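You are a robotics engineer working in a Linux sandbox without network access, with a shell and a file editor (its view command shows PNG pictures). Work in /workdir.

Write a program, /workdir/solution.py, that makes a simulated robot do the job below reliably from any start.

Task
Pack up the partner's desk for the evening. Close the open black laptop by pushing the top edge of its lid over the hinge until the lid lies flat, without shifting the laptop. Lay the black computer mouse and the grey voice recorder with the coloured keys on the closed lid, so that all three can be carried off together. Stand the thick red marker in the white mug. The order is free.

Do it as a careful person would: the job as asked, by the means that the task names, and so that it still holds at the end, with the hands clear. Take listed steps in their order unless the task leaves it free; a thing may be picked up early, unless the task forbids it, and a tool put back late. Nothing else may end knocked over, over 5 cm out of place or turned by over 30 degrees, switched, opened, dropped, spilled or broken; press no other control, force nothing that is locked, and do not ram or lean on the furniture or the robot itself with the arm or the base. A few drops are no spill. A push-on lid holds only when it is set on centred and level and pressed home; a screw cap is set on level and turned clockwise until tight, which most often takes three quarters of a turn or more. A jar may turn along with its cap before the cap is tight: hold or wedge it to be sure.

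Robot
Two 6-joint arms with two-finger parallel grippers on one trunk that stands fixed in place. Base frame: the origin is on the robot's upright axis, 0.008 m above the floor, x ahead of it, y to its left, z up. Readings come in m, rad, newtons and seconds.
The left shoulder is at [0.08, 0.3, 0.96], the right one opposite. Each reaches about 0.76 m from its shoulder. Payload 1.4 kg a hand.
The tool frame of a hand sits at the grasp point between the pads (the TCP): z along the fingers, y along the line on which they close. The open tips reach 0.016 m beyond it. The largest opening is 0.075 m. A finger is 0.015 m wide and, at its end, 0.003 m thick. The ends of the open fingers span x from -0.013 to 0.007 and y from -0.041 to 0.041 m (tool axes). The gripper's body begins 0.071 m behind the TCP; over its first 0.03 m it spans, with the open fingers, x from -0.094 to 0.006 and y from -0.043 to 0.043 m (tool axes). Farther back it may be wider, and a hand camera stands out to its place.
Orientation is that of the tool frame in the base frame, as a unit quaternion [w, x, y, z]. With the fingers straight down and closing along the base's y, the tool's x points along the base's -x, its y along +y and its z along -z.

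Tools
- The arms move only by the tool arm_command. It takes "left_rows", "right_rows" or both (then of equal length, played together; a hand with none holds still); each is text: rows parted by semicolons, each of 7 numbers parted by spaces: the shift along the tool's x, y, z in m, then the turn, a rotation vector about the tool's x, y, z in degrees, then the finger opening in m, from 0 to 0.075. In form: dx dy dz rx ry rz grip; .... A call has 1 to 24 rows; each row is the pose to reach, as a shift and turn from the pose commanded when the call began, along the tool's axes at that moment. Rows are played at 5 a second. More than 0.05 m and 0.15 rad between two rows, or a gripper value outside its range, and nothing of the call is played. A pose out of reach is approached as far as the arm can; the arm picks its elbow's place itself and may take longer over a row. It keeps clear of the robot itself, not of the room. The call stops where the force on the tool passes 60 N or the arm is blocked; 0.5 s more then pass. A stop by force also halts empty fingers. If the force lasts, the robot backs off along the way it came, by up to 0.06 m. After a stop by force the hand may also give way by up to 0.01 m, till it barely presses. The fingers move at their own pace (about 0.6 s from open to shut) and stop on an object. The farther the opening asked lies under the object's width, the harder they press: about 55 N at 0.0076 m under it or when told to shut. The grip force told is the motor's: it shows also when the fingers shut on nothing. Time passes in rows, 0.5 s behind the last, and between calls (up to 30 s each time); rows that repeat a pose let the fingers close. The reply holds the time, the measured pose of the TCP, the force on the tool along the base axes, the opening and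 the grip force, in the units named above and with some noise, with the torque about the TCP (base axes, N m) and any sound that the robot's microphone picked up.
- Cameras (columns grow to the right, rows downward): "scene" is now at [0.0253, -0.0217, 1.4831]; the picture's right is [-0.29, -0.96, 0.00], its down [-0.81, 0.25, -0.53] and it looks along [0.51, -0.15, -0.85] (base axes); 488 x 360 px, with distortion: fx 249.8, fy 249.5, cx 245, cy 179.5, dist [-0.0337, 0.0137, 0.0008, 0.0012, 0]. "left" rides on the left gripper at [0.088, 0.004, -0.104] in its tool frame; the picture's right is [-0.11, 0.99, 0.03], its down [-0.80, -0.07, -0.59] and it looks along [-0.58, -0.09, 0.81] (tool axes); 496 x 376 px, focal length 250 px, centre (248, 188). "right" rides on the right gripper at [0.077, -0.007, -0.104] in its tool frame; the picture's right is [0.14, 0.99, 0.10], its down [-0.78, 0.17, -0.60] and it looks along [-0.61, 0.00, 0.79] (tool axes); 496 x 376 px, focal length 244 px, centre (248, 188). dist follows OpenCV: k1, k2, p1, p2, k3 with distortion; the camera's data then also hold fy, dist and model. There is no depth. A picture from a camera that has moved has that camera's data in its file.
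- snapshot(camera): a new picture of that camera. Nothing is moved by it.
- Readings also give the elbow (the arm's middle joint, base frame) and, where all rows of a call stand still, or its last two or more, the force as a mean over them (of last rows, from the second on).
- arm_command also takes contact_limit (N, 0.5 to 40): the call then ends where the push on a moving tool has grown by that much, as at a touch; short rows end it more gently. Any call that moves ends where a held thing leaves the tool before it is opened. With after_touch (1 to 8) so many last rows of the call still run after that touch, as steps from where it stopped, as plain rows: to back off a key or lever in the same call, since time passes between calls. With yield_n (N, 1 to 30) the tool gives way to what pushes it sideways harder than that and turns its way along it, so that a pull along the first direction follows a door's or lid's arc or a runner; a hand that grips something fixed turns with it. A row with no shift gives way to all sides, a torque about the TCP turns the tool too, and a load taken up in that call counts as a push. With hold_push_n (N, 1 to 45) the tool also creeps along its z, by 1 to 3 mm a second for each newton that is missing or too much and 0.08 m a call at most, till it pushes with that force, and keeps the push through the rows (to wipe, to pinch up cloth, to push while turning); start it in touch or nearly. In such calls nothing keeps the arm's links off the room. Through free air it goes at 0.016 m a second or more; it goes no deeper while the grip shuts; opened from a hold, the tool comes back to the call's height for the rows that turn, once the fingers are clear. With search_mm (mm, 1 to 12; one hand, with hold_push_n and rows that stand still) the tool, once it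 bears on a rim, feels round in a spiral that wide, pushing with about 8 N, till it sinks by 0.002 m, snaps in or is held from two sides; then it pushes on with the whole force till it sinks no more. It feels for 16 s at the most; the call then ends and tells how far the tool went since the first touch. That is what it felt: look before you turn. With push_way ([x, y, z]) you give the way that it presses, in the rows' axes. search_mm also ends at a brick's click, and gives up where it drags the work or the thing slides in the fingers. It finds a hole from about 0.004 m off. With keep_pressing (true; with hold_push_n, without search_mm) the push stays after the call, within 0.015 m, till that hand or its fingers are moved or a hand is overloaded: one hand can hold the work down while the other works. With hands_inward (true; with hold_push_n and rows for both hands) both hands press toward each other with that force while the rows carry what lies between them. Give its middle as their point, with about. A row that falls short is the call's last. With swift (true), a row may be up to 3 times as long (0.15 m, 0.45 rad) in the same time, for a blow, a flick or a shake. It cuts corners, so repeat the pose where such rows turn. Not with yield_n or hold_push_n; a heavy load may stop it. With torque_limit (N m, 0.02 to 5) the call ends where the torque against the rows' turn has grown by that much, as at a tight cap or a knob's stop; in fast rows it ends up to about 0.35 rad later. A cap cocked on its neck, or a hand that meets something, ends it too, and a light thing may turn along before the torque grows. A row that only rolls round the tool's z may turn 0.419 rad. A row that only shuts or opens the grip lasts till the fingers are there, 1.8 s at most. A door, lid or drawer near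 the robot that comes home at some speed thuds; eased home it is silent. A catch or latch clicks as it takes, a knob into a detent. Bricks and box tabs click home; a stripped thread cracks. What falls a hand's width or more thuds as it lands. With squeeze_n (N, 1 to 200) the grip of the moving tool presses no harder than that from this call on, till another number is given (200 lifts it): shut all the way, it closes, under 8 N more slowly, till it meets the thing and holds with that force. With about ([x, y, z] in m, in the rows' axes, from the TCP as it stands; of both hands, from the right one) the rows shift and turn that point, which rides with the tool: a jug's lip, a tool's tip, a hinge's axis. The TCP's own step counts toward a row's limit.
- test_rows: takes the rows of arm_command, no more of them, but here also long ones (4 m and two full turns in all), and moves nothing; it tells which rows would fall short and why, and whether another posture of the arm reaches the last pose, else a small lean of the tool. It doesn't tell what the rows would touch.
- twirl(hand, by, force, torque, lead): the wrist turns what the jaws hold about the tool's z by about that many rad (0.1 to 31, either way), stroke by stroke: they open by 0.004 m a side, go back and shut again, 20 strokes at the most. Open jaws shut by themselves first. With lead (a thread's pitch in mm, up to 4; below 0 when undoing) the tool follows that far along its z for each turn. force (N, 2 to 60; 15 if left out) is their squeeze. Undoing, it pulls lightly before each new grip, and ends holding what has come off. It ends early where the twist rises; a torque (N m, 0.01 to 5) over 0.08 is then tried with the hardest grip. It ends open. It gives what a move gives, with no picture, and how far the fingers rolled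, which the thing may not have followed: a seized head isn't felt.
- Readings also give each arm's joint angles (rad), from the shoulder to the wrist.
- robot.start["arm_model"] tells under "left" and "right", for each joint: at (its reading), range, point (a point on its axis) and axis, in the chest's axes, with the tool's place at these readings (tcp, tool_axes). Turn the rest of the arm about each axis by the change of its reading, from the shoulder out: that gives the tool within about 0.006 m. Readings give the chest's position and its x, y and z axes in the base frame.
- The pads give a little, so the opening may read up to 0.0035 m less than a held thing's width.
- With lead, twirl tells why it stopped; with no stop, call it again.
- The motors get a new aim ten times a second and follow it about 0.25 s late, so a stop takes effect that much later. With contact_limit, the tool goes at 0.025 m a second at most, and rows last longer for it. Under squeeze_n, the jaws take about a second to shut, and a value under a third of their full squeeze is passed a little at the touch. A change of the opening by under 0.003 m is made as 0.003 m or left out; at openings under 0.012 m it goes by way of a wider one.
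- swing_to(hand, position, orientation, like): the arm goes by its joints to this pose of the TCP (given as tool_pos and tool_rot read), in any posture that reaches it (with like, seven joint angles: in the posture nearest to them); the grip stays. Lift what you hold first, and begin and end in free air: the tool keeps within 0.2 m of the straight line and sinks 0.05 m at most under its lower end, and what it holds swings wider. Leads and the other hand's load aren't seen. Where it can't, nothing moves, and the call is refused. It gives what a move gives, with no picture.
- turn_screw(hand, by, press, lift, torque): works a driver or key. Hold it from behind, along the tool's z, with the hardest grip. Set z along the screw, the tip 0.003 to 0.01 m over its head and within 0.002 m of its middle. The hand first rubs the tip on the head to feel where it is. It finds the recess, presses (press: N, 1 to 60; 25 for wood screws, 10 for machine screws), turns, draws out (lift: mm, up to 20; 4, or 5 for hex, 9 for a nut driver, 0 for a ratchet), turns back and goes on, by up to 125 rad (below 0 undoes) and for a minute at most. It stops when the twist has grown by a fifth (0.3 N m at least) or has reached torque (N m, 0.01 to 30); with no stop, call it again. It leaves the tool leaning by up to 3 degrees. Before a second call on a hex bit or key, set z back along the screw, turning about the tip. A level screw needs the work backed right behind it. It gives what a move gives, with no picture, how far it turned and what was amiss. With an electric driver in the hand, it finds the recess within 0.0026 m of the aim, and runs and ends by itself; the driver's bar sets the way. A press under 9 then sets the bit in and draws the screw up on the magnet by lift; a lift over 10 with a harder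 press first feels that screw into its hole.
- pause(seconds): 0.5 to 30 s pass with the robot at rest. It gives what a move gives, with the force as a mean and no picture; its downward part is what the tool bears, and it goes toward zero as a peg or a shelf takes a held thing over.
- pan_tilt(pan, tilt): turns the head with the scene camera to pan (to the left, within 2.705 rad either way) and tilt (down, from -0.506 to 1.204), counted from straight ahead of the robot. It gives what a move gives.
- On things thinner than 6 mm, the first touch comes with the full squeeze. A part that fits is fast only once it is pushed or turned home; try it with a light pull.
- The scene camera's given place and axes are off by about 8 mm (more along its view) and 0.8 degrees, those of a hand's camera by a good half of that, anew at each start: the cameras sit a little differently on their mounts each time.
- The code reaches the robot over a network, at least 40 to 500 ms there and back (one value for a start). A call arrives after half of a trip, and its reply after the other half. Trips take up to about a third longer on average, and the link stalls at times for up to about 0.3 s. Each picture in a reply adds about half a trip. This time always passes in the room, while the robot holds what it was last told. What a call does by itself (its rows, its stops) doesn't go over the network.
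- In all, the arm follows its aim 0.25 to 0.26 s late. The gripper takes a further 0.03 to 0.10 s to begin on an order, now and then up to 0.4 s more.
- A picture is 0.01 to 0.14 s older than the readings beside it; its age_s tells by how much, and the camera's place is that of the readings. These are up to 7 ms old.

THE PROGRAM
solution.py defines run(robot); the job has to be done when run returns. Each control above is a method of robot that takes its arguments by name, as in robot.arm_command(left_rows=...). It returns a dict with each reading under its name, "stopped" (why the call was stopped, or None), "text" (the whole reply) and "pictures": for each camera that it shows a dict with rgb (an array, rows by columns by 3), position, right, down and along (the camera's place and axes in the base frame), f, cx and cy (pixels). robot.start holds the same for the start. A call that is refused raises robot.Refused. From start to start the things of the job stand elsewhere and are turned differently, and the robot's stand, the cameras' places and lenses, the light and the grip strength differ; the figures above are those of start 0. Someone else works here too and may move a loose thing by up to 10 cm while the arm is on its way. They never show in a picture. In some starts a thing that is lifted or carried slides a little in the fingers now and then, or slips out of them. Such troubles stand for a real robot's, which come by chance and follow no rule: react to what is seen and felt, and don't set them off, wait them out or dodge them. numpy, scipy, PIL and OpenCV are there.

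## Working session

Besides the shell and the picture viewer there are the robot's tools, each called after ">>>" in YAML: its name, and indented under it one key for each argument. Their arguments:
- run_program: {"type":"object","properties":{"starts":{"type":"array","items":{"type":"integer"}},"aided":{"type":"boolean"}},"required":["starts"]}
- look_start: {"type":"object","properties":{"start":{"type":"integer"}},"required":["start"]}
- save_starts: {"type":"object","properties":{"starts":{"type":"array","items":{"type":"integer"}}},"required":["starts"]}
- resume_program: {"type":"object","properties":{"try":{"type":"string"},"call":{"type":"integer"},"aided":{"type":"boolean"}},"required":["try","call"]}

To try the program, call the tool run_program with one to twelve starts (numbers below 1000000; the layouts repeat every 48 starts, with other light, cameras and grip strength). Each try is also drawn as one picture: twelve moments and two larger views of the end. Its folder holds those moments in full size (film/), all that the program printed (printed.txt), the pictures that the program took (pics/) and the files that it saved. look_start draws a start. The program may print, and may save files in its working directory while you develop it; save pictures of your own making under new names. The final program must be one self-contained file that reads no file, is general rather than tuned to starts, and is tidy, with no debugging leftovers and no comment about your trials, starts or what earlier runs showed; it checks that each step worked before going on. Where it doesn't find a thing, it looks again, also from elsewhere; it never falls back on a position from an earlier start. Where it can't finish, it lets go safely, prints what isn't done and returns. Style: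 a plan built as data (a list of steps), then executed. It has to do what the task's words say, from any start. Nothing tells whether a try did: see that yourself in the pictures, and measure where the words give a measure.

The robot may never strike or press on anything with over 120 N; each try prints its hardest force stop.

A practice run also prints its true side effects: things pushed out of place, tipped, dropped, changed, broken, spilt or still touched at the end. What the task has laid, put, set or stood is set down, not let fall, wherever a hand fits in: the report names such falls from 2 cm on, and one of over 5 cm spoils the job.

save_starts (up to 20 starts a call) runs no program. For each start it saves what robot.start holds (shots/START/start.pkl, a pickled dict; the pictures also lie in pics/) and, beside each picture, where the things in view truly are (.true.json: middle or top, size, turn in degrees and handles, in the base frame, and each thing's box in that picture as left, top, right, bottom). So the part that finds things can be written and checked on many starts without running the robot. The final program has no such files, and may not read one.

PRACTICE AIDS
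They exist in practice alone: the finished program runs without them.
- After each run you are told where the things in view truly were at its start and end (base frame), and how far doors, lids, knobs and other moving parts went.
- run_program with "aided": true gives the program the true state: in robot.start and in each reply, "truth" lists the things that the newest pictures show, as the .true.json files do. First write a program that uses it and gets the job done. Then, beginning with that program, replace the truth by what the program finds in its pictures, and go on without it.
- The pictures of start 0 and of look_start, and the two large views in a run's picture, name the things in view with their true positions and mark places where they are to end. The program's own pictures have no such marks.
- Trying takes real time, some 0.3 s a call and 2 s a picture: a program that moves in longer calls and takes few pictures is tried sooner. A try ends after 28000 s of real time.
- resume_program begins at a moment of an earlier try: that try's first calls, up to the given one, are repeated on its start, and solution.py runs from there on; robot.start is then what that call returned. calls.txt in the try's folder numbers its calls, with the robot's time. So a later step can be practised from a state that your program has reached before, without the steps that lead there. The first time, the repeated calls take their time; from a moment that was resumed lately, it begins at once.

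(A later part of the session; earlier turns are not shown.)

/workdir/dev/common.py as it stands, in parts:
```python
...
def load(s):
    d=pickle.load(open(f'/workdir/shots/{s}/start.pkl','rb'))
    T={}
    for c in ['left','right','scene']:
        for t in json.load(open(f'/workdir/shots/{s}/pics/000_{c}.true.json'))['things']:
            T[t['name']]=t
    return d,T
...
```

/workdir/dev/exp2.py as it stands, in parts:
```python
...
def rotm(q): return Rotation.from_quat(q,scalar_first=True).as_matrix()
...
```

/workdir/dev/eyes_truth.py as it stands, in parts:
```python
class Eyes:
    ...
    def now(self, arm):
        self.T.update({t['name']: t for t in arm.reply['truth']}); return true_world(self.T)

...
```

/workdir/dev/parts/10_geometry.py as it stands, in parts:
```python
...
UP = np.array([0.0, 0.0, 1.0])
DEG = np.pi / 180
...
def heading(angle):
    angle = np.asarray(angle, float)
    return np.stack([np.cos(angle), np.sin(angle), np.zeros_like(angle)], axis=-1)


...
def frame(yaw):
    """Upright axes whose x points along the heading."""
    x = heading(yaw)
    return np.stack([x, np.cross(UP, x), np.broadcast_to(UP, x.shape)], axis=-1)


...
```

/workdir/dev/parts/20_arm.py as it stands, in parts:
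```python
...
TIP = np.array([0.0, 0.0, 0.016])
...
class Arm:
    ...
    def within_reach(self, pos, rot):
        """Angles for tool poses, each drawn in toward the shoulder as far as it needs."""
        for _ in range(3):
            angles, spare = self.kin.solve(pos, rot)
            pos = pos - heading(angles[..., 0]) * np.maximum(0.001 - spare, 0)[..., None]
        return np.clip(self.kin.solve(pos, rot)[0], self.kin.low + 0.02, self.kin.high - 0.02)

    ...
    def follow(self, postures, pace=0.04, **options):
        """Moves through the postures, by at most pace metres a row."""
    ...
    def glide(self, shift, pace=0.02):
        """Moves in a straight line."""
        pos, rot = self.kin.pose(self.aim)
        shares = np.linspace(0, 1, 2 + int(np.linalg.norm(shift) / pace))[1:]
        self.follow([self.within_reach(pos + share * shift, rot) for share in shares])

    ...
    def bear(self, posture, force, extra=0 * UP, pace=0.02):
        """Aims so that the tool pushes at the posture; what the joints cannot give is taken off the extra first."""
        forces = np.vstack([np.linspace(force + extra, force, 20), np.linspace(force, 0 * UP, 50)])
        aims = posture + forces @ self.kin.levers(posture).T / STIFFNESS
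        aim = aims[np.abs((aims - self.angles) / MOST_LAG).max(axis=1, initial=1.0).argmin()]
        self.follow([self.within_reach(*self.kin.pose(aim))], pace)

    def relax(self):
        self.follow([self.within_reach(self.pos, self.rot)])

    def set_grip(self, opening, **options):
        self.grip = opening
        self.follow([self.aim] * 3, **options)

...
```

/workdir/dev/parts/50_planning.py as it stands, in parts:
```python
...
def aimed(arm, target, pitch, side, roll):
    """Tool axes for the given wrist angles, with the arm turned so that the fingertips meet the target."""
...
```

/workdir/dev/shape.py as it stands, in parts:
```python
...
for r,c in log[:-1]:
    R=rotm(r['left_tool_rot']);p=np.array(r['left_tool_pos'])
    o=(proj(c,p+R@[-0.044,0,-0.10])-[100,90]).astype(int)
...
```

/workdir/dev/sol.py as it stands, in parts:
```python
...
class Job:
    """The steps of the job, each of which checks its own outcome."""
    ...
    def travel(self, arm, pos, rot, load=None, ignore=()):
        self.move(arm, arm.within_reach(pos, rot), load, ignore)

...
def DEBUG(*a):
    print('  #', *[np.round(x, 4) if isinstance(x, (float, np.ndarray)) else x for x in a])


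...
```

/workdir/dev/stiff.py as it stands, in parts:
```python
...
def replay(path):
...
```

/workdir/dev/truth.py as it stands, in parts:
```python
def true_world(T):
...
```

```bash
cd /workdir/dev && cat parts/60_steps.py build.py eyes_truth.py only_lid.py truth.py common.py; cat dev_tail.py 2>/dev/null
```

```text
# ---------------------------------------------------------------- the steps


class Job:
    """The steps of the job, each of which checks its own outcome."""

    def __init__(self, robot):
        self.robot = robot
        self.arms = [Arm(robot, "left"), Arm(robot, "right")]
        self.eyes = Eyes(robot, self.arms)
        self.world = None

    def move(self, arm, posture, load=None, ignore=()):
        arm.follow(route(self.world, arm, posture, load, ignore), pace=0.04 if load is None else 0.025)

    def travel(self, arm, pos, rot, load=None, ignore=()):
        self.move(arm, arm.within_reach(pos, rot), load, ignore)

    def survey(self):
        for arm in self.arms:
            if np.abs(arm.aim - arm.rest).max() > 0.1:
                self.move(arm, arm.rest)
        self.world = self.eyes.survey(self.world)

    def clear_view(self):
        for arm in self.arms:
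            arm.anchor()
            arm.follow([arm.rest])
        self.survey()

    def hold_base(self, hold, push):
        """Presses the palm rest down, and back against the level push on the lid."""
        down = min(8 + 1.8 * push, hold.force)
        hold.arm.bear(hold.posture, -down * UP - min(0.4 * push, 0.35 * down) * heading(self.world.laptop.yaw))
        DEBUG('   held', np.round((hold.arm.pos - hold.arm.kin.pose(hold.posture)[0]) * 1000), np.round(hold.arm.push, 1))

    def leave_base(self, hold):
        arm = hold.arm
        arm.relax()
        arm.glide(0.03 * UP)
        arm.glide(hold.out - 0.02 * UP)
        self.move(arm, arm.rest)

    def push_lid(self, push):
        """Takes the edge along its arc with just the force that it needs, and presses it home."""
        arm, hold, laptop = push.arm, push.hold, self.world.laptop
        track, rots = arm.kin.pose(push.path)
        free = unit(arm.kin.pose(push.behind)[0] - track[0])
        arm.bear(push.path[0], -2.5 * free, pace=0.012)
        miss = np.clip(dot(arm.pos - track[0], free), -0.02, 0.035) * free[2]
        track += np.outer(np.clip(np.linspace(1, -0.5, len(track)), 0, 1), miss * UP)
        DEBUG('miss', miss)
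        at, lead, need, met = 0, 0, 0.0, 0.0
        for _ in range(60):
            laptop.angle = push.arc[at]
            goal = min(at + lead, len(track) - 1)
            radial, _, back = laptop.lid_axes(push.arc[goal]).T
            lean = min(push.leans[goal], 60 * DEG)
            inward = max((need + 2.5) * np.tan(lean), 25 * (lean - 35 * DEG))
            force = -(need + 2.5) * back - inward * radial
            ahead = dot(force, heading(laptop.yaw))
            if hold and (laptop.angle < hold.until or laptop.angle < 60 * DEG and ahead < 2.5 - 0.2 * force[2]):
                DEBUG('leaving')
                arm.relax()
                self.leave_base(hold)
                hold = None
            if hold and abs(ahead - met) > 3:
                met = ahead
                self.hold_base(hold, met)
            spare = -0.4 * inward * radial * (lean > 30 * DEG)
            arm.bear(arm.within_reach(track[goal], rots[goal]), force - spare, spare)
            need = max(-dot(arm.push, back), 0.0)
            reached = np.linalg.norm(track - arm.pos, axis=1).argmin()
            at, lead = reached, int(np.clip(reached - at - 1, 1, 1 if hold and push.arc[reached] < hold.until + 0.12 else 4))
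            DEBUG('lid', round(push.arc[at] / DEG), np.round((arm.pos - track[at]) @ radial * 1000), np.round(arm.push @ laptop.lid_axes(push.arc[at]), 1), self.eyes.lid(arm))
            if push.arc[at] < 8 * DEG:
                break
        else:
            raise Setback("the lid does not give way")
        for _ in range(15):
            height = arm.pos[2]
            arm.bear(arm.within_reach(arm.pos - 0.003 * UP, arm.rot), -(1.05 * need + 3) * UP, pace=0.003)
            DEBUG('home', height - arm.pos[2], (arm.pos + arm.rot @ TIP)[2] - self.world.desk, self.eyes.lid(arm))
            if height - arm.pos[2] < 0.0015:
                break

    def shut_lid(self):
        push = plan_shutting(self.world, self.arms)
        arm, hold = push.arm, push.hold
        DEBUG('plan', arm.side, push.cost, hold and (hold.force, hold.until / DEG))
        arm.grip = 0.0
        self.move(arm, push.above)
        if hold:
            pos, rot = hold.arm.kin.pose(hold.posture)
            hold.arm.grip = 0.0
            self.travel(hold.arm, pos + 0.03 * UP, rot)
            hold.arm.settle(pos + 0.025 * UP, rot, 0.004)
            hold.arm.glide(-0.025 * UP)
            self.hold_base(hold, 0.0)
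        arm.follow([push.behind], pace=0.02)
        self.push_lid(push)
        arm.relax()
        arm.glide(0.08 * UP)
        DEBUG('end', self.eyes.lid(arm))
        self.world.laptop.angle = 0.0
        self.survey()

    def pick(self, grasp, thing):
        arm, lift = grasp.arm, hover_height(thing)
        arm.set_grip(OPENINGS[thing.name])
        pos, rot = grasp.tool(thing.foot, frame(grasp.yaw))
        self.travel(arm, pos + (lift + 0.03) * UP, rot)
        self.eyes.peek(arm)
        arm.glide(-0.03 * UP)
        arm.settle(pos + lift * UP, rot)
        DEBUG('hover', (arm.pos - pos - lift * UP) * 1000)
        self.eyes.peek(arm)
        arm.glide(-(lift - 0.008) * UP)
        arm.settle(pos, rot, rounds=2)
        DEBUG('down', (arm.pos - pos) * 1000, arm.reply[arm.side + '_force'])
        self.eyes.peek(arm)
        arm.set_grip(0.0)
        DEBUG('grip', arm.width)
        arm.glide(0.045 * UP)
        DEBUG('lifted', arm.width)
        self.eyes.peek(arm)

    def lay_on_lid(self, name, follower):
        for _ in range(3):
            thing = self.world.things[name]
            if thing.foot[2] > self.world.desk + 0.01:
                return
            plan = plan_transfer(self.world, self.arms, thing, self.world.things.get(follower))
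            if plan is None:
                self.drag(thing)
                self.survey()
                continue
            grasp, foot, yaw = plan
            arm = grasp.arm
            self.pick(grasp, thing)
            pos, rot = grasp.tool(foot, frame(yaw))
            self.travel(arm, pos + 0.025 * UP, rot, grasp.load(thing), [name])
            DEBUG('sink', arm.sink(0.04), (arm.pos - pos) * 1000, arm.reply[arm.side + '_force'], arm.width)
            arm.set_grip(OPEN)
            arm.glide((hover_height(thing) + 0.02) * UP)
            self.survey()
            DEBUG('laid', (self.world.things[name].foot - foot) * 1000)

    def drag(self, thing):
        arm = min(self.arms, key=lambda arm: np.linalg.norm(thing.foot - arm.kin.base))
        top = thing.foot + thing.size * UP
        pitch, side, roll = grid(np.radians(np.arange(10, 91, 2.5)), [-0.4, 0, 0.4], np.linspace(-1.6, 1.6, 9)).T
        rot = aimed(arm, top, pitch, side, roll)
        cost = pose_cost(arm, top - rot @ TIP, rot, 0.0, self.world.solids(thing.name), self.world.desk, 0.03) - 3 * pitch
        rot = rot[cost.argmin()]
        DEBUG('drag', arm.side, cost.min(), pitch[cost.argmin()], roll[cost.argmin()])
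        arm.set_grip(0.0)
        self.travel(arm, top - rot @ TIP + 0.03 * UP, rot)
        arm.settle(top - rot @ TIP + 0.025 * UP, rot)
        self.eyes.peek(arm)
        DEBUG('sink', arm.sink(0.04), (arm.pos + rot @ TIP - top) * 1000, arm.reply[arm.side + '_force'])
        for _ in range(4):
            arm.glide(-0.025 * heading(arm.aim[0]), pace=0.008)
            DEBUG('dragged', (arm.pos + rot @ TIP - top) * 1000, arm.reply[arm.side + '_force'], self.eyes.now(arm).things[thing.name].foot - thing.foot)
        self.eyes.peek(arm)
        arm.glide(0.06 * UP)

    def stand_marker(self):
        marker, mug = self.world.things["marker"], self.world.things["mug"]
        grasp = plan_marker_grasp(self.world, self.arms, marker)
        arm = grasp.arm
        self.pick(grasp, marker)
        feet, axes, _ = standing_poses(mug, marker)
        best = standing_costs(self.world, arm, marker, grasp.pos[None], grasp.rot[None]).argmin()
        pos, rot = grasp.tool(feet[best], axes[best])
        self.travel(arm, pos + (mug.size[2] + 0.02) * UP, rot, grasp.load(marker), ["marker"])
        arm.settle(pos + (mug.size[2] + 0.02) * UP, rot, 0.004)
        self.eyes.peek(arm)
        self.eyes.survey(self.world)
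        arm.glide(-mug.size[2] * UP)
        DEBUG('sink', arm.sink(0.025), (arm.pos - pos) * 1000, arm.reply[arm.side + '_force'], arm.width)
        self.eyes.peek(arm)
        arm.set_grip(0.035)
        arm.glide(0.06 * unit(UP - rot[:, 2]))
        self.survey()


PLAN = [("clear_view",), ("shut_lid",), ("lay_on_lid", "recorder", "mouse"), ("lay_on_lid", "mouse", None), ("stand_marker",)]


def run(robot):
    job = Job(robot)
    for name, *args in PLAN:
        DEBUG(name, args)
        try:
            getattr(job, name)(*args)
        except Setback as setback:
            print(setback)
            for arm in job.arms:
                arm.glide(0.05 * UP)
                arm.anchor()
            job.survey()
import glob,sys,re
mode=sys.argv[1] if len(sys.argv)>1 else 'dev'
src=''.join(open(f).read() for f in sorted(glob.glob('/workdir/dev/parts/*.py')))
if mode=='final':
    src=''.join(l for l in src.splitlines(True) if not l.strip().startswith('DEBUG('))
    open('/workdir/solution.py','w').write(src)
else:
    src+=open('/workdir/dev/tail.py').read()
    open('/workdir/dev/sol.py','w').write(src)
    for extra in sys.argv[2:]: src+=open(extra).read()
    open('/workdir/solution.py','w').write(src)


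class Eyes:
    def __init__(self, robot, arms):
        self.robot = robot; self.T = {t['name']: t for t in robot.start['truth']}; self.l0 = true_world(self.T).laptop

    def survey(self, world):
        if world is None:
            self.robot.pan_tilt(pan=0.0, tilt=0.95)
        r = self.robot.snapshot(camera='scene'); self.T.update({t['name']: t for t in r['truth']})
        w = true_world(self.T)
        g = grid(np.arange(0.3, 0.6, 0.03), np.arange(-0.3, 0.4, 0.03), [w.desk])
        w.bare = world.bare if world else g[g[:, 0] > w.things['recorder'].foot[0] - 0.02]
        return w

    def now(self, arm):
        self.T.update({t['name']: t for t in arm.reply['truth']}); return true_world(self.T)

    def lid(self, arm):
        l = self.now(arm).laptop; return round(l.angle / DEG, 1), np.round((l.foot[:2] - self.l0.foot[:2]) * 1000).tolist(), round((l.yaw - self.l0.yaw) / DEG), self.T['partner laptop'].get('tilt')

    def peek(self, arm):
        self.robot.snapshot(camera=arm.side)

PLAN = PLAN[:2]


def true_world(T):
    desk = T['mug']['foot_top_z'][0] if 'mug' in T else T['partner laptop']['foot_top_z'][0]
    w = World(desk)
    t = T['partner laptop']
    w.laptop = Laptop(np.array([*t['centre'][:2], desk]), (t['yaw'] - 90) * DEG, T['partner laptop lid']['now'] * DEG)
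    for n, k in [('mouse', 'computer mouse'), ('recorder', 'voice recorder'), ('marker', 'marker'), ('mug', 'mug')]:
        if k not in T: continue
        t = T[k]; foot = np.array([*t['centre'][:2], t['foot_top_z'][0]]); yaw = t['yaw'] * DEG; size = np.array(SIZES[n])
        if n in ('mouse', 'recorder'): yaw += np.pi / 2; size = np.array(t['size'])[[1, 0, 2]]
        if n == 'mug': foot = foot - 0.019 * heading(yaw)
        w.things[n] = Thing(n, foot, yaw, size)
    return w
import pickle, json, numpy as np, cv2, os
def load(s):
    d=pickle.load(open(f'/workdir/shots/{s}/start.pkl','rb'))
    T={}
    for c in ['left','right','scene']:
        for t in json.load(open(f'/workdir/shots/{s}/pics/000_{c}.true.json'))['things']:
            T[t['name']]=t
    return d,T
def starts():
    return sorted(int(x) for x in os.listdir('/workdir/shots'))
def sheet(ims,cols,path,scale=1):
    h=max(i.shape[0] for i in ims); w=max(i.shape[1] for i in ims)
    rows=(len(ims)+cols-1)//cols
    S=np.zeros((rows*h,cols*w,3),np.uint8)
    for k,i in enumerate(ims):
        if i.ndim==2: i=np.dstack([i]*3)
        S[k//cols*h:k//cols*h+i.shape[0],k%cols*w:k%cols*w+i.shape[1]]=i
    if scale!=1: S=cv2.resize(S,None,fx=scale,fy=scale,interpolation=cv2.INTER_CUBIC)
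    cv2.imwrite(path,S[:,:,::-1])
from scipy.spatial.transform import Rotation
from scipy.optimize import least_squares
import itertools
np.set_printoptions(precision=4,suppress=True,linewidth=160)
def rotm(q): return Rotation.from_quat(q,scalar_first=True).as_matrix()
def proj(c,P,dp=np.zeros(3),w=np.zeros(3)):
    A=np.array([c['right'],c['down'],c['along']])@Rotation.from_rotvec(w).as_matrix().T
    q=(np.asarray(P)-c['position']-dp)@A.T; x=q[...,0]/q[...,2];y=q[...,1]/q[...,2]
    if 'dist' in c:
        k1,k2,p1,p2,k3=c['dist'];r=x*x+y*y;g=1+k1*r+k2*r*r
        x,y=x*g+2*p1*x*y+p2*(r+2*x*x),y*g+p1*(r+2*y*y)+2*p2*x*y
    return np.stack([c['cx']+c['f']*x,c['cy']+c.get('fy',c['f'])*y],-1)
def corners(t):
    return np.array(list(itertools.product([-.5,.5],repeat=3)))*t['size']@Rotation.from_euler('z',t['yaw'],degrees=True).as_matrix().T+t['centre']
def truecam(c,things):
    H,W=c['rgb'].shape[:2]
    def res(x):
        out=[]
        for t in things:
            if 'box' not in t: continue
            b=np.array(t['box'],float); ok=(b>[0,0,0,0])&(b<[W-1,H-1,W-1,H-1])
            if t['name'] in('mug','marker','computer mouse','voice recorder','mobile phone'):
                u=proj(c,corners(t),x[:3],x[3:]); out+=list((np.r_[u.min(0),u.max(0)]-b)[ok])
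            elif t['name'].endswith('key') and ok.all():
                out+=list(proj(c,t['centre'],x[:3],x[3:])-(b[:2]+b[2:])/2)
        return np.r_[out,x[:3]/0.03]
    r=least_squares(res,np.zeros(6),loss='soft_l1'); return r.x,np.sqrt(np.mean(r.fun**2)),len(r.fun)-3
```

```bash
cd /workdir/dev && cat tail.py dbg.sh lidlog.py blocked.py feas.py feas_lid.py; ls ../runs; ./dbg.sh ../runs/010_start7 | head -90
```

```text
def DEBUG(*a):
    print('  #', *[np.round(x, 4) if isinstance(x, (float, np.ndarray)) else x for x in a])


_run = run


def run(robot):
    import pickle, traceback
    log = [('start', {}, robot.start)]

    class Logged:
        Refused, start = robot.Refused, robot.start

        def __getattr__(self, name):
            def call(**kw):
                reply = getattr(robot, name)(**kw)
                log.append((name, kw, reply))
                extra = [l for l in reply['text'].splitlines() if not l.startswith(('left_', 'right_', 'left joints', 'right joints', 'chest', 'head', 'time', 'taken', 'truth', 'stops so'))]
                if extra: DEBUG('call', len(log) - 1, extra)
                return reply
            return call
    import io, contextlib, sys
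    buf = io.StringIO()
    try:
        with contextlib.redirect_stdout(buf):
            try:
                _run(Logged())
            except Exception:
                print(traceback.format_exc()[-900:])
    finally:
        open('debug.txt', 'w').write(buf.getvalue())
        print(''.join(l for l in buf.getvalue().splitlines(True) if not l.startswith('  #')), end='')
        pickle.dump(log, open('log.pkl', 'wb'))
#!/bin/bash
cut -c4-190 /workdir/runs/$1/debug.txt | sed 's/  */ /g;s/np.float64//g;s/\.0\([],]\)/\1/g;s/\[ /[/g;s/array//g'
from stiff import *
exec(open('truth.py').read())
f=sys.argv[1]; T={}
for i,h,l,t,J,r in replay(f+'/log.pkl'):
    T.update({t['name']:t for t in r['truth']})
    if h==(sys.argv[4] if len(sys.argv)>4 else 'right') and int(sys.argv[2])<=i<=int(sys.argv[3]):
        L=true_world(T).laptop; A=L.lid_axes(L.angle); R=rotm(r[h+'_tool_rot'])
        F=np.linalg.lstsq(J[:,:3]/(STIFFNESS*SLACK)[:,None],l/SLACK,rcond=None)[0]
        print(i,'%.1f'%(L.angle/DEG),'tip',np.round((r[h+'_tool_pos']+R@TIP-L.hinge)@A*1000),'F',np.round(F@A,1),'back in tool',np.round(A[:,2]@R,2),'rad',np.round(A[:,0]@R,2))
from common import *
from sol import *
import glob,sys
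for f in sys.argv[1:]:
    log=pickle.load(open(f+'/log.pkl','rb')); d=log[0][2]
    K={h:Kinematics(d['arm_model'][h],np.array(d['chest position'])) for h in ('left','right')}; cmd={}; rows=[]
    for i,(n,kw,r) in enumerate(log):
        if n=='swing_to': cmd[kw['hand']]=(np.array(kw['position']),rotm(kw['orientation']))
        if n=='arm_command':
            h='left' if 'left_rows' in kw else 'right'; R_=kw[h+'_rows'].split(';'); k=-1
            if r['stopped']: k=int(r['stopped'].split('row ')[1].split()[0])-1
            v=np.array(R_[k].split(),float)
            p,R=cmd[h]; cmd[h]=(p+R@v[:3],R@turn(v[3:6]*DEG))
            q=K[h].from_readings(r[h+'_joint angles']); a=K[h].solve(*cmd[h])[0]
            rows.append((np.linalg.norm(cmd[h][0]-r[h+'_tool_pos']),i,h,np.round(a-q,2),len(R_),round(np.linalg.norm(v[:3]),3),r[h+'_force'],bool(r['stopped'])))
            if r['stopped']: cmd[h]=(np.array(r[h+'_tool_pos']),rotm(r[h+'_tool_rot']))
    print(f)
    for x in [max([x for x in rows if x[2]==h and not x[-1]],key=lambda x:x[0]) for h in ('left','right')]+[x for x in rows if x[-1]]: print('  %.3f'%x[0],*x[1:])
from common import *
import sol,time,sys
from sol import *
exec(open('truth.py').read())
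class Rb: pass
def setup(s):
    d,T=load(s); r=Rb(); r.start=d
    arms=[Arm(r,'left'),Arm(r,'right')]; w=true_world(T)
    g=grid(np.arange(0.3,0.7,0.03),np.arange(-0.3,0.4,0.03),[w.desk])
    w.bare=g[g[:,0]>min(w.things['recorder'].foot[0],w.things['marker'].foot[0])-0.02]
    return arms,w
def desc(g):
    z=g.rot[:,2]; return '%s tilt %.0f lean %.0f'%(g.arm.side,np.degrees(np.arctan2(z[0],-z[2])),np.degrees(np.arcsin(z[1])))
if __name__=='__main__':
  out=[]
  sol.DEBUG=lambda *a: out.append(' '.join('%.1f'%x for x in a if not isinstance(x,str)))
  for s in [int(a) for a in sys.argv[1:]] or starts():
    arms,w=setup(s); w.laptop.angle=0; t=time.time(); out.clear()
    for n,f in [('recorder','mouse'),('mouse',None)]:
        for i in range(3):
            p=plan_transfer(w,arms,w.things[n],w.things.get(f))
            if p is None: out.append(n+' NONE |'); break
            g,foot,yaw=p; w.things[n]=replace(w.things[n],foot=foot,yaw=yaw)
            out.append(n[:3]+' '+desc(g)+(' |' if foot[2]>w.desk+0.01 else ' RELAY'))
            if foot[2]>w.desk+0.01: break
    g=plan_marker_grasp(w,arms,w.things['marker']); out.append('mar '+(desc(g) if g else 'NONE'))
    print(s,'%.0fs'%(time.time()-t),' '.join(out),flush=True)
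from feas import *
f=lambda a:' '.join('%.0f'%x for x in a)
for s in [int(a) for a in sys.argv[1:]] or starts():
    arms,w=setup(s); t=time.time()
    p=plan_shutting(w,arms); a=p.arm.side[0]; h=p.hold; P=p.path[::24]
    if h: pos,rot=h.arm.kin.pose(h.posture)
    print(s,'%.0fs'%(time.time()-t),a,'%.2f'%p.cost,'cap',f(p.caps[::2]),'min %.0f'%p.caps.min(),'| pitch',f(P[:,1:4].sum(1)/DEG),'| side',f(P[:,4]/DEG),'| roll',f(P[::2,5]/DEG),'| lean',f(p.leans[::24]/DEG),'| H %.0fN until %.0f'%(h.force,h.until/DEG) if h else 'NOHOLD',h and np.round((pos+rot@TIP-w.laptop.foot)@frame(w.laptop.yaw),3)[:2],h and round(np.degrees(np.arcsin(-rot[2,2]))),flush=True)
002_start1
004_start0
005_start29
006_start2
006_start4
006_start6
006_start8
007_start10
007_start19
007_start3
007_start33
007_start4
007_start8
008_start10
008_start16
008_start2
008_start4
008_start52
009_start0
009_start1
009_start10
009_start16
009_start4
009_start7
009_start8
009_start9
010_start16
010_start4
010_start7
010_start8
010_start9
 clear_view []
 shut_lid []
 plan right 0.2633 ((33.55279354568962), (32.99999999999991))
 held [-1. 3. -6.] [-0.3 0.3 -6.8]
 miss -0.0013
 held [-2. 5. -8.] [-0.6 -1.2 -13.6]
 lid 105 -1.0 [-6.2 -0.3 -3.3] (105, [0, 0], 0, 0)
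 held [-4. 7. -10.] [-0.9 -2.1 -19. ]
 lid 105 -1.0 [-7.4 -0.2 -6.3] (104.9, [0, 0], 0, 0)
 call 19 ["left hand out of reach, approached as far as the arm can: row 1 (row 1: the arm would meet the robot's body; short by 0.012 m and 0.035 rad)"]
 held [-5. 7. -11.] [-1.2 -3.6 -26.3]
 lid 105 -1.0 [-10.9 -0.3 -9.3] (104.9, [0, 0], 0, 0)
 call 21 ["left hand out of reach, approached as far as the arm can: row 1 (row 1: the arm would meet the robot's body; short by 0.014 m and 0.052 rad)"]
 held [-4. 7. -11.] [-1.4 -5.1 -32. ]
 lid 105 -1.0 [-14.7 -0.4 -12. ] (104.8, [0, 0], 0, 0)
 held [-4. 7. -10.] [-1.6 -5.9 -31.7]
 lid 105 -2.0 [-17.9 -0.1 -14.2] (104.7, [1, 1], 0, 0)
 lid 103 -4.0 [-18.8 0.2 -15.7] (103.8, [2, 7], 0, 0)
 lid 99 -6.0 [-16.9 0.8 -16.1] (101.8, [4, 14], 0, 0)
 lid 94 -6.0 [-15.8 0.9 -16. ] (97.7, [5, 17], 0, 0)
 lid 89 -5.0 [-14.3 0.8 -16.5] (92.9, [5, 17], 0, 0)
 lid 84 -4.0 [-13.3 0.9 -16.7] (87.6, [5, 17], 0, 0)
 lid 86 2.0 [-1.6 2.6 -8.8] (87.5, [5, 17], 0, 0)
 held [-1. 4. -9.] [-1.7 -2. -24.7]
 lid 84 -2.0 [-6. 1.1 -10.4] (87.4, [5, 17], 0, 0)
 lid 85 -1.0 [-10. 0.8 -12.8] (87.4, [5, 17], 0, 0)
 call 34 ["left hand out of reach, approached as far as the arm can: row 2 (row 2: the arm would meet the robot's body; short by 0.004 m and 0.017 rad)"]
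 held [-2. 6. -10.] [-2. -3. -30.2]
 lid 84 -2.0 [-10.7 1. -15.8] (87.3, [5, 17], 0, 0)
 lid 83 -2.0 [-13.6 0.7 -17.7] (86.5, [5, 17], 0, 0)
 held [-2. 5. -10.] [-2.1 -4.3 -30.6]
 lid 80 -3.0 [-13.6 0.7 -18.5] (83.6, [5, 17], 0, 0)
 lid 81 2.0 [-3.4 2.2 -13.3] (82.8, [5, 17], 0, 0)
 held [-1. 5. -10.] [-1.9 -2.9 -29.4]
 lid 80 -1.0 [-11.7 1.5 -16.1] (82.7, [5, 17], 0, 0)
 lid 78 -2.0 [-12.1 1. -17.4] (81.1, [5, 17], 0, 0)
 lid 73 -2.0 [-10.7 1.2 -17.3] (76.3, [5, 17], 0, 0)
 lid 67 -0.0 [-7.4 1.5 -16.1] (70.2, [5, 17], 0, 0)
 lid 62 1.0 [-5.1 1.6 -15. ] (65, [5, 17], 0, 0)
 lid 58 1.0 [-3.6 2.2 -14.5] (61.1, [5, 17], 0, 0)
 lid 56 -2.0 [-0.8 2.6 -14.3] (58.9, [5, 17], 0, 0)
 lid 56 -2.0 [-0.5 2.8 -14.5] (58.6, [5, 17], 0, 0)
 lid 56 -2.0 [-1.2 2.8 -14.9] (58.6, [5, 17], 0, 0)
 lid 56 -2.0 [-1.4 2.7 -15.2] (58.6, [5, 17], 0, 0)
 lid 56 -2.0 [-1.4 2.7 -15.5] (58.5, [5, 17], 0, 0)
 lid 55 -4.0 [-1.1 2.9 -15.4] (58.3, [5, 17], 0, 0)
 lid 55 -4.0 [-0.4 2.8 -15.1] (58.3, [5, 17], 0, 0)
 lid 55 -4.0 [-0.4 2.9 -14.8] (58.2, [5, 17], 0, 0)
 lid 55 -4.0 [-0.2 2.9 -14.5] (58.2, [5, 17], 0, 0)
 lid 55 -4.0 [-0.3 2.9 -14.3] (58.1, [5, 17], 0, 0)
 lid 55 -4.0 [-0.2 3. -14.1] (58.1, [5, 17], 0, 0)
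 lid 55 -4.0 [-0.2 3.1 -13.9] (58, [5, 17], 0, 0)
 held [-0. 5. -8.] [-2. -2.2 -25.1]
 lid 55 -3.0 [-0.3 3.1 -13.7] (57.9, [5, 18], 0, 0)
 lid 55 -3.0 [-0.1 3.1 -13.3] (57.9, [5, 18], 0, 0)
 lid 55 -3.0 [0. 3.1 -12.9] (57.8, [5, 18], 0, 0)
 lid 55 -3.0 [0.1 3.2 -12.5] (57.8, [5, 18], 0, 0)
 lid 55 -3.0 [0.3 3.2 -12.1] (57.8, [5, 18], 0, 0)
 lid 55 -3.0 [0.4 3.3 -11.7] (57.7, [5, 18], 0, 0)
 lid 55 -3.0 [0.5 3.3 -11.4] (57.7, [5, 18], 0, 0)
 lid 55 -3.0 [0.5 3.3 -11.3] (57.7, [5, 18], 0, 0)
 lid 55 -3.0 [0.7 3.4 -10.9] (57.6, [5, 18], 0, 0)
 lid 55 -3.0 [0.8 3.4 -10.5] (57.6, [5, 18], 0, 0)
 lid 55 -3.0 [0.8 3.6 -10.2] (57.6, [5, 18], 0, 0)
 lid 55 -3.0 [0.9 3.6 -9.8] (57.5, [5, 18], 0, 0)
 lid 55 -3.0 [1.1 3.7 -9.5] (57.5, [5, 18], 0, 0)
 lid 55 -3.0 [1.2 3.6 -9.2] (57.5, [5, 18], 0, 0)
 held [2. 6. -7.] [-1.5 -2.8 -21.2]
 lid 54 -4.0 [1.1 3.6 -8.9] (57.4, [5, 18], 0, 0)
 lid 54 -4.0 [1.8 3.6 -8.6] (57.4, [5, 18], 0, 0)
 lid 54 -4.0 [1.8 3.6 -8.3] (57.3, [5, 18], 0, 0)
 lid 54 -4.0 [1.9 3.6 -8.1] (57.3, [5, 18], 0, 0)
 lid 54 -4.0 [1.8 3.7 -8. ] (57.3, [5, 18], 0, 0)
 lid 54 -4.0 [1.8 3.6 -8. ] (57.3, [5, 18], 0, 0)
 lid 54 -4.0 [1.8 3.6 -7.9] (57.2, [5, 18], 0, 0)
 lid 54 -4.0 [1.8 3.6 -7.7] (57.2, [5, 18], 0, 0)
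 lid 54 -4.0 [1.3 3.7 -8.1] (57.2, [5, 18], 0, 0)
 lid 54 -4.0 [1.2 3.6 -8.5] (57.2, [5, 18], 0, 0)
 lid 54 -3.0 [1.2 3.5 -8.7] (57.1, [5, 18], 0, 0)
 lid does not give way
```

```bash
cd /workdir/dev && python3 - <<'E'
from common import *
for s in (7,9,16):
    d,T=load(s)
    print(s,{k:np.round(t['centre'][:2],2).tolist() for k,t in T.items() if 'centre' in t and 'key' not in k}, T['partner laptop']['yaw'])
E
python3 feas_lid.py 7 8 9 16; ls ../runs/010_start7 ../runs/010_start7/film
```

```text
7 {'partner laptop lid': [0.48, -0.27], 'computer mouse': [0.59, 0.05], 'partner laptop': [0.49, -0.12], 'voice recorder': [0.41, 0.14], 'marker': [0.42, 0.28], 'mug': [0.55, 0.22], 'summons sheet': [0.78, 0.43]} 175.0
9 {'partner laptop lid': [0.58, -0.21], 'computer mouse': [0.64, 0.15], 'partner laptop': [0.58, -0.05], 'voice recorder': [0.48, 0.18], 'marker': [0.44, 0.38], 'mug': [0.53, 0.36]} 179.0
16 {'partner laptop lid': [0.67, -0.2], 'computer mouse': [0.61, 0.12], 'partner laptop': [0.52, -0.19], 'voice recorder': [0.42, 0.22], 'marker': [0.4, 0.36], 'mug': [0.55, 0.31], 'court diary': [0.82, 0.21], 'summons sheet': [0.76, 0.52]} -94.0
7 6s r 0.26 cap 21 27 33 41 44 45 36 37 36 min 21 | pitch 85 85 84 79 75 75 | side -12 -12 -0 -1 -1 -1 | roll -25 -27 -26 | lean 49 36 30 15 15 12 | H 34N until 33 [0.05 0.15] 43
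8 3s l 1.17 cap 7 19 24 25 24 24 26 27 30 min 7 | pitch 3 13 6 19 19 45 | side 12 44 47 47 47 36 | roll -23 0 1 | lean 72 34 23 15 22 14 | H 28N until 41 [ 0.07 -0.15] 43
9 5s r 0.35 cap 21 26 32 36 36 36 28 29 28 min 21 | pitch 78 78 76 67 59 57 | side -12 -2 -1 -1 -1 -2 | roll -25 -26 -25 | lean 50 43 26 15 15 12 | H 31N until 33 [0.05 0.15] 43
16 5s r 0.64 cap 14 19 20 23 31 32 29 31 36 min 14 | pitch 15 35 50 71 79 79 | side -35 -35 -35 -35 -35 -35 | roll 23 22 21 | lean 56 32 26 15 15 15 | H 29N until 29 [ 0.07 -0.15] 42
../runs/010_start7:
calls.txt
debug.txt
film
film.png
log.pkl
pics
printed.txt
solution.py

../runs/010_start7/film:
00_0s.png
01_7s.png
02_25s.png
03_36s.png
04_47s.png
05_58s.png
06_63s.png
07_74s.png
08_85s.png
09_96s.png
10_108s.png
11_114s.png
```

View /workdir/shots/7/pics/000_scene.png

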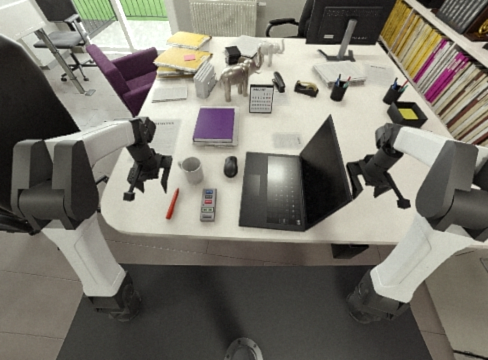

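```bash
cd /workdir/dev && cat > exp_fric.py <<'E'


def fric(self):
    arm = self.arms[1]
    spot = np.array([0.50, -0.47, self.world.desk])
    arm.set_grip(0.0)
    for pitch, roll in [(90, 0), (60, 0), (60, -15), (60, -30), (60, -50), (60, -90), (43, -70), (35, -90)]:
        rot = aimed(arm, spot, pitch * DEG, 0.0, roll * DEG)
        pos = spot - rot @ TIP
        self.travel(arm, pos + 0.04 * UP, rot)
        arm.glide(-0.04 * UP)
        posture = arm.within_reach(pos, rot)
        across = heading(posture[0] + np.pi / 2)
        out = []
        for down in (6, 16):
            arm.bear(posture, -down * UP)
            p0 = arm.pos
            for sign in (1, -1):
                res = []
                for lat in (4, 8, 12, 16):
                    arm.bear(posture, -down * UP + sign * lat * across)
                    f = arm.push
                    res.append('%.0f:%.1f/%.1f' % ((arm.pos - p0) @ across * 1000, f @ across, -f[2]))
                    if abs((arm.pos - p0) @ across) > 0.03 and (arm.pos - p0) @ across * sign > 0: break
                out.append(' '.join(res))
                arm.bear(posture, -down * UP)
            arm.follow([arm.within_reach(pos + 0.02 * UP, rot)])
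        DEBUG(pitch, roll, ' | '.join(out))
        arm.glide(0.04 * UP)


Job.fric = fric
PLAN = [PLAN[0], ('fric',)]
E
python3 build.py dev truth.py eyes_truth.py exp_fric.py
```

```text
(no output)
```

>>> run_program:
  starts: [7]
  aided: true

```text
start 7: the program ran to its end; ended at 286 s after 219 calls; force stops 0; side effects: none; picture: runs/011_start7/film.png
truly, at the start (base frame, m): partner laptop lid middle [0.476, -0.271, 0.885], turned to 105.0 degrees (shut 0.0, open 105.0); computer mouse middle [0.591, 0.054, 0.767], turned -90.0 degrees; partner laptop middle [0.49, -0.119, 0.755], turned 175.0 degrees; voice recorder middle [0.408, 0.135, 0.758], turned 91.0 degrees; marker middle [0.416, 0.276, 0.756], turned 173.0 degrees; mug middle [0.549, 0.222, 0.795], turned 63.0 degrees; voice recorder record key middle [0.412, 0.135, 0.771], slid to -0.0 (shut 0.0, open 0.002); voice recorder stop key middle [0.434, 0.135, 0.771], slid to -0.0 (shut 0.0, open 0.002); voice recorder play key middle [0.456, 0.135, 0.771], slid to -0.0 (shut 0.0, open 0.002); partner laptop power key middle [0.332, -0.202, 0.762], slid to -0.0 (shut 0.0, open 0.002); partner laptop print key middle [0.337, -0.149, 0.762], slid to -0.0 (shut 0.0, open 0.002); summons sheet middle [0.777, 0.434, 0.748], its own corners [[0.626, 0.535, 0.748], [0.632, 0.325, 0.748], [0.928, 0.333, 0.748], [0.923, 0.543, 0.747]], 100% lying open
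truly, at the end (base frame, m): partner laptop lid middle [0.476, -0.271, 0.885], turned to 105.0 degrees (shut 0.0, open 105.0); computer mouse middle [0.591, 0.054, 0.767], turned -90.0 degrees; partner laptop middle [0.49, -0.119, 0.755], turned 175.0 degrees; voice recorder middle [0.408, 0.135, 0.758], turned 91.0 degrees; marker middle [0.416, 0.276, 0.756], turned 173.0 degrees; mug middle [0.549, 0.222, 0.795], turned 63.0 degrees; partner laptop power key middle [0.332, -0.202, 0.762], slid to -0.0 (shut 0.0, open 0.002); partner laptop print key middle [0.337, -0.149, 0.762], slid to -0.0 (shut 0.0, open 0.002); costs sheet middle [0.764, -0.218, 0.748], its own corners [[0.814, -0.143, 0.747], [0.709, -0.146, 0.748], [0.713, -0.294, 0.748], [0.818, -0.291, 0.748]], 100% lying open; voice recorder record key middle [0.412, 0.135, 0.771], slid to -0.0 (shut 0.0, open 0.002); voice recorder stop key middle [0.434, 0.135, 0.771], slid to -0.0 (shut 0.0, open 0.002); voice recorder play key middle [0.456, 0.135, 0.771], slid to -0.0 (shut 0.0, open 0.002)
truly, parts that move: partner laptop lid turns from 0 (shut) to 105 (open) degrees: 105 at the start, 105 to 105 on the way, 105 at the end; voice recorder record key slides from 0 (shut) to 2 (open) mm: -0 at the start, -0 to -0 on the way, -0 at the end; voice recorder stop key slides from 0 (shut) to 2 (open) mm: -0 at the start, -0 to -0 on the way, -0 at the end; voice recorder play key slides from 0 (shut) to 2 (open) mm: -0 at the start, -0 to -0 on the way, -0 at the end; partner laptop power key slides from 0 (shut) to 2 (open) mm: -0 at the start, -0 to -0 on the way, -0 at the end; partner laptop print key slides from 0 (shut) to 2 (open) mm: -0 at the start, -0 to -0 on the way, -0 at the end
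```

```bash
cd /workdir/dev && ./dbg.sh $(ls ../runs | tail -1)
```

```text
 clear_view []
 fric []
 90 0 3:3.7/6.2 4:7.4/6.1 6:11.2/6.0 58:6.6/4.1 | 25:-8.3/5.9 19:-11.2/5.9 -58:-3.0/3.1 | 4:3.7/16.0 6:7.5/15.6 7:11.4/16.0 9:15.2/15.5 | -2:-3.7/16.1 -3:-7.5/15.9 -4:-11.4/15.8 -6:-15.2/
 60 0 3:3.7/5.8 5:7.4/5.8 6:11.2/5.8 47:8.7/3.8 | 45:-11.5/6.2 30:-13.1/6.8 -19:-9.5/6.4 -79:-2.5/3.2 | 3:3.8/20.0 4:7.6/19.8 6:11.5/19.8 7:15.4/19.8 | -3:-3.7/20.0 -4:-7.6/20.1 -5:-11.5/
 60 -15 2:3.8/5.2 3:7.7/5.3 5:11.5/5.3 53:7.6/5.0 | 41:-10.6/5.6 2:-8.6/5.8 -42:-5.0/2.6 | 3:3.6/19.7 4:7.5/19.9 5:11.4/19.5 7:15.2/19.9 | -3:-3.8/19.7 -4:-7.7/19.7 -5:-11.6/19.6 -7:-15.5
 60 -30 1:3.7/5.5 3:7.6/5.4 6:11.0/5.6 20:12.6/6.4 | 11:-5.8/6.4 6:-9.1/6.3 -57:-1.6/-1.0 | 3:3.2/19.5 4:7.1/19.2 5:11.0/19.3 7:14.8/19.2 | -3:-4.1/19.3 -4:-8.0/19.3 -5:-11.9/19.6 -7:-15.
 60 -50 2:3.7/5.5 4:7.4/5.2 6:11.0/5.6 16:13.1/5.7 | 7:-5.4/5.5 -21:-4.5/3.5 -55:-1.6/0.8 | 2:2.7/19.8 4:6.5/19.8 5:10.4/19.7 6:14.3/19.8 | -3:-4.7/19.3 -5:-8.6/19.9 -6:-12.5/19.9 -7:-16.
 60 -90 2:3.7/4.1 3:7.5/4.2 5:11.2/4.2 13:13.7/3.4 | 4:-4.6/3.3 -16:-5.0/2.5 -43:-3.7/1.4 | 3:2.4/18.2 4:6.3/18.6 5:10.2/18.4 7:14.1/18.2 | -2:-5.1/19.4 -4:-8.9/19.6 -5:-13.0/20.3 -6:-16.
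 43 -70 2:3.1/5.5 4:6.7/6.2 9:10.0/5.9 13:13.3/5.4 | 3:-5.1/5.3 -1:-8.4/5.7 -16:-10.0/5.7 -72:-1.8/0.3 | 3:0.4/27.9 5:4.3/28.1 6:8.4/27.5 7:12.3/27.4 | -2:-7.1/27.5 -3:-11.2/27.9 -4:-15.2
 35 -90 2:3.6/4.0 5:7.0/4.7 21:7.6/7.7 28:10.6/6.9 | 18:-7.9/7.2 1:-9.0/6.6 -18:-10.0/7.1 -49:-8.1/6.0 | 3:1.5/21.6 4:5.6/20.8 6:9.5/20.9 7:13.4/21.1 | -2:-6.0/22.1 -3:-9.9/22.3 -4:-13.9/
```

View /workdir/runs/010_start7/film/03_36s.png

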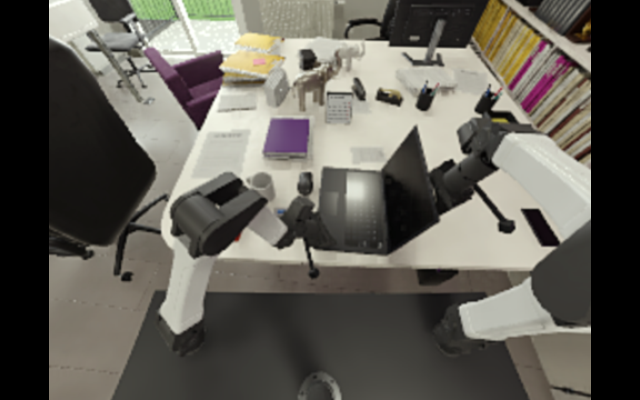

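```bash
cd /workdir/dev && cat stiff.py | head -20; python3 - <<'E'
from stiff import *
exec(open('truth.py').read())
T={}
for i,h,l,t,J,r in replay('../runs/010_start7/log.pkl'):
    T.update({t['name']:t for t in r['truth']})
    if 10<i<32:
        L=true_world(T).laptop; R=rotm(r['left_tool_rot'])
        print(i,h,'%.1f'%(L.angle/DEG),np.round(L.foot*1000),'tip',np.round((r['left_tool_pos']+R@TIP)*1000),np.round((r['left_tool_pos']+R@TIP-L.foot)@frame(L.yaw)*1000),'z',np.round(R[:,2],2),'x',np.round(R[:,0],2),r['left_force'],r['right_force'])
E
```

```text
from common import *
from sol import *
import glob,sys
def replay(path):
    log=pickle.load(open(path,'rb')); d=log[0][2]
    K={h:Kinematics(d['arm_model'][h],np.array(d['chest position'])) for h in ('left','right')}; cmd={}
    for i,(n,kw,r) in enumerate(log):
        if n=='swing_to': cmd[kw['hand']]=(np.array(kw['position']),rotm(kw['orientation']))
        if n=='arm_command':
            h='left' if 'left_rows' in kw else 'right'; v=np.array(kw[h+'_rows'].split(';')[-1].split(),float)
            p,R=cmd[h]; cmd[h]=(p+R@v[:3],R@turn(v[3:6]*DEG))
            if r['stopped']: cmd[h]=(np.array(r[h+'_tool_pos']),rotm(r[h+'_tool_rot'])); continue
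            k=K[h]; q=k.from_readings(r[h+'_joint angles']); a=k.solve(*cmd[h])[0]
            p0,R0=k.pose(q); ps,Rs=k.pose(q+1e-5*np.eye(6)); J=np.c_[(ps-p0),turn_vector(Rs@R0.T)]/1e-5
            yield i,h,a-q,-J@np.r_[r[h+'_force'],r[h+'_moment']],J,r
if __name__=='__main__':
  for f in sorted(glob.glob('/workdir/runs/006_start[246]/log.pkl')):
    for hh in ('left','right'):
        X=np.array([(l,t) for i,h,l,t,J,r in replay(f) if h==hh])
        print(f[-16:-8],hh,' '.join('%.0f(%.2f,%.2f)'%(np.polyfit(X[:,0,j],X[:,1,j],1)[0],np.corrcoef(X[:,0,j],X[:,1,j])[0,1],np.abs(X[:,0,j]).max()) for j in range(6)))
11 left 105.0 [ 490. -119.  747.] tip [344. -55. 759.] [ 51. 151.  12.] z [ 0.24 -0.68 -0.69] x [-0.96 -0.28 -0.06] [1.1, 1.2, 3.1] [-3.2, 1.0, -3.0]
12 left 105.0 [ 490. -119.  747.] tip [344. -52. 756.] [ 54. 151.   9.] z [ 0.25 -0.67 -0.7 ] x [-0.96 -0.28 -0.07] [0.6, 0.3, 5.7] [-3.8, -0.4, -3.5]
13 right 105.0 [ 490. -119.  747.] tip [344. -52. 756.] [ 54. 151.   9.] z [ 0.25 -0.67 -0.7 ] x [-0.96 -0.28 -0.07] [0.6, 0.5, 6.4] [4.4, -0.7, 1.6]
14 right 105.0 [ 490. -119.  747.] tip [344. -52. 756.] [ 54. 151.   9.] z [ 0.25 -0.67 -0.7 ] x [-0.96 -0.28 -0.07] [-0.2, -1.6, 5.2] [-1.1, -6.7, -2.8]
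15 left 105.0 [ 490. -119.  747.] tip [343. -51. 754.] [ 55. 153.   7.] z [ 0.24 -0.67 -0.71] x [-0.96 -0.28 -0.07] [1.6, 0.4, 12.4] [-1.0, -4.8, -1.7]
16 right 105.0 [ 490. -119.  747.] tip [343. -51. 754.] [ 55. 153.   7.] z [ 0.24 -0.67 -0.71] x [-0.96 -0.28 -0.07] [1.8, -1.1, 11.6] [-1.0, -5.6, 3.0]
17 left 105.0 [ 490. -119.  747.] tip [341. -49. 751.] [ 57. 155.   4.] z [ 0.24 -0.66 -0.71] x [-0.96 -0.28 -0.07] [0.9, 0.6, 17.2] [-0.2, -6.6, 2.4]
18 right 104.9 [ 490. -119.  747.] tip [341. -49. 751.] [ 57. 155.   4.] z [ 0.24 -0.66 -0.71] x [-0.96 -0.28 -0.07] [0.1, 0.3, 17.0] [-1.4, -11.5, 3.6]
19 left 104.9 [ 490. -119.  747.] tip [340. -48. 751.] [ 57. 155.   4.] z [ 0.24 -0.66 -0.71] x [-0.96 -0.28 -0.07] [0.3, 2.0, 18.1] [-1.2, -11.8, 2.0]
20 right 104.9 [ 490. -119.  747.] tip [340. -48. 751.] [ 57. 155.   4.] z [ 0.24 -0.66 -0.71] x [-0.96 -0.28 -0.07] [0.2, 1.3, 18.1] [-5.6, -13.7, 5.2]
21 left 104.9 [ 490. -119.  747.] tip [340. -48. 751.] [ 57. 155.   4.] z [ 0.24 -0.66 -0.71] x [-0.96 -0.28 -0.07] [0.4, 1.9, 18.4] [-4.3, -13.6, 4.9]
22 right 104.8 [ 490. -119.  747.] tip [340. -48. 751.] [ 57. 155.   4.] z [ 0.24 -0.66 -0.71] x [-0.96 -0.28 -0.07] [-0.9, 1.6, 18.2] [-2.7, -17.3, 8.1]
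23 left 104.8 [ 490. -119.  747.] tip [341. -49. 751.] [ 57. 155.   4.] z [ 0.24 -0.66 -0.71] x [-0.96 -0.28 -0.07] [1.2, 2.6, 18.2] [-4.2, -16.3, 8.6]
24 right 104.7 [ 491. -118.  747.] tip [341. -49. 751.] [ 55. 156.   4.] z [ 0.25 -0.66 -0.71] x [-0.96 -0.28 -0.07] [1.8, 3.1, 17.1] [-2.7, -20.4, 6.6]
25 right 103.8 [ 492. -112.  747.] tip [342. -50. 751.] [ 49. 155.   4.] z [ 0.25 -0.66 -0.71] x [-0.96 -0.29 -0.07] [0.6, 2.8, 18.6] [-5.3, -21.1, 8.2]
26 right 101.8 [ 494. -105.  747.] tip [343. -50. 752.] [ 42. 155.   5.] z [ 0.26 -0.66 -0.71] x [-0.95 -0.29 -0.08] [-0.2, 1.2, 16.5] [-3.7, -18.1, 6.4]
27 right 97.7 [ 495. -102.  747.] tip [343. -50. 752.] [ 38. 156.   5.] z [ 0.26 -0.66 -0.71] x [-0.95 -0.29 -0.08] [1.1, 0.4, 16.4] [-6.6, -18.8, 7.6]
28 right 92.9 [ 495. -102.  747.] tip [343. -50. 751.] [ 38. 156.   4.] z [ 0.26 -0.66 -0.71] x [-0.95 -0.29 -0.08] [0.3, 1.4, 16.8] [-6.7, -20.0, 8.5]
29 right 87.6 [ 495. -102.  747.] tip [343. -50. 751.] [ 38. 156.   4.] z [ 0.26 -0.66 -0.71] x [-0.95 -0.29 -0.08] [0.2, 2.4, 17.4] [-1.6, -19.3, 9.8]
30 right 87.5 [ 495. -102.  747.] tip [343. -50. 751.] [ 38. 156.   4.] z [ 0.26 -0.66 -0.71] x [-0.95 -0.29 -0.08] [0.8, 4.0, 17.1] [2.9, -12.3, 3.4]
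31 left 87.5 [ 495. -102.  747.] tip [345. -52. 753.] [ 37. 154.   6.] z [ 0.26 -0.66 -0.7 ] x [-0.95 -0.29 -0.08] [0.6, -0.3, 11.8] [0.6, -11.5, 2.9]
```

```bash
cd /workdir/dev && cat > exp_fric.py <<'E'


def fric(self):
    arm = self.arms[0]
    arm.set_grip(0.0)
    sign = 1
    for pitch, roll in [(90, 0), (75, 0), (60, 0), (50, 0), (60, 10), (60, 20), (60, 35), (75, 90), (60, 90), (40, 90)]:
        laptop = self.eyes.now(arm).laptop
        spot = laptop.foot + frame(laptop.yaw) @ [0.075, 0.0, 0.015]
        rot = aimed(arm, spot, pitch * DEG, 0.0, roll * DEG)
        pos = spot - rot @ TIP
        arm.follow([arm.within_reach(pos + 0.08 * UP, rot)])
        arm.glide(-0.08 * UP)
        posture = arm.within_reach(pos, rot)
        across = heading(posture[0] + np.pi / 2)
        down = 16
        arm.bear(posture, -down * UP)
        p0 = arm.pos
        res = []
        sign = -sign
        for lat in (4, 7, 10, 13, 16, 19):
            arm.bear(posture, -down * UP + sign * lat * across)
            f = arm.push
            res.append('%.0f(%.0f):%.1f/%.0f' % (sign * (arm.pos - p0) @ across * 1000, sign * (self.eyes.now(arm).laptop.foot - laptop.foot) @ across * 1000, sign * f @ across, -f[2]))
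            if sign * (arm.pos - p0) @ across > 0.015: break
        arm.relax()
        DEBUG(pitch, roll, ' '.join(res))
        arm.glide(0.08 * UP)


Job.fric = fric
PLAN = [PLAN[0], ('fric',)]
E
python3 build.py dev truth.py eyes_truth.py exp_fric.py
```

```text
(no output)
```

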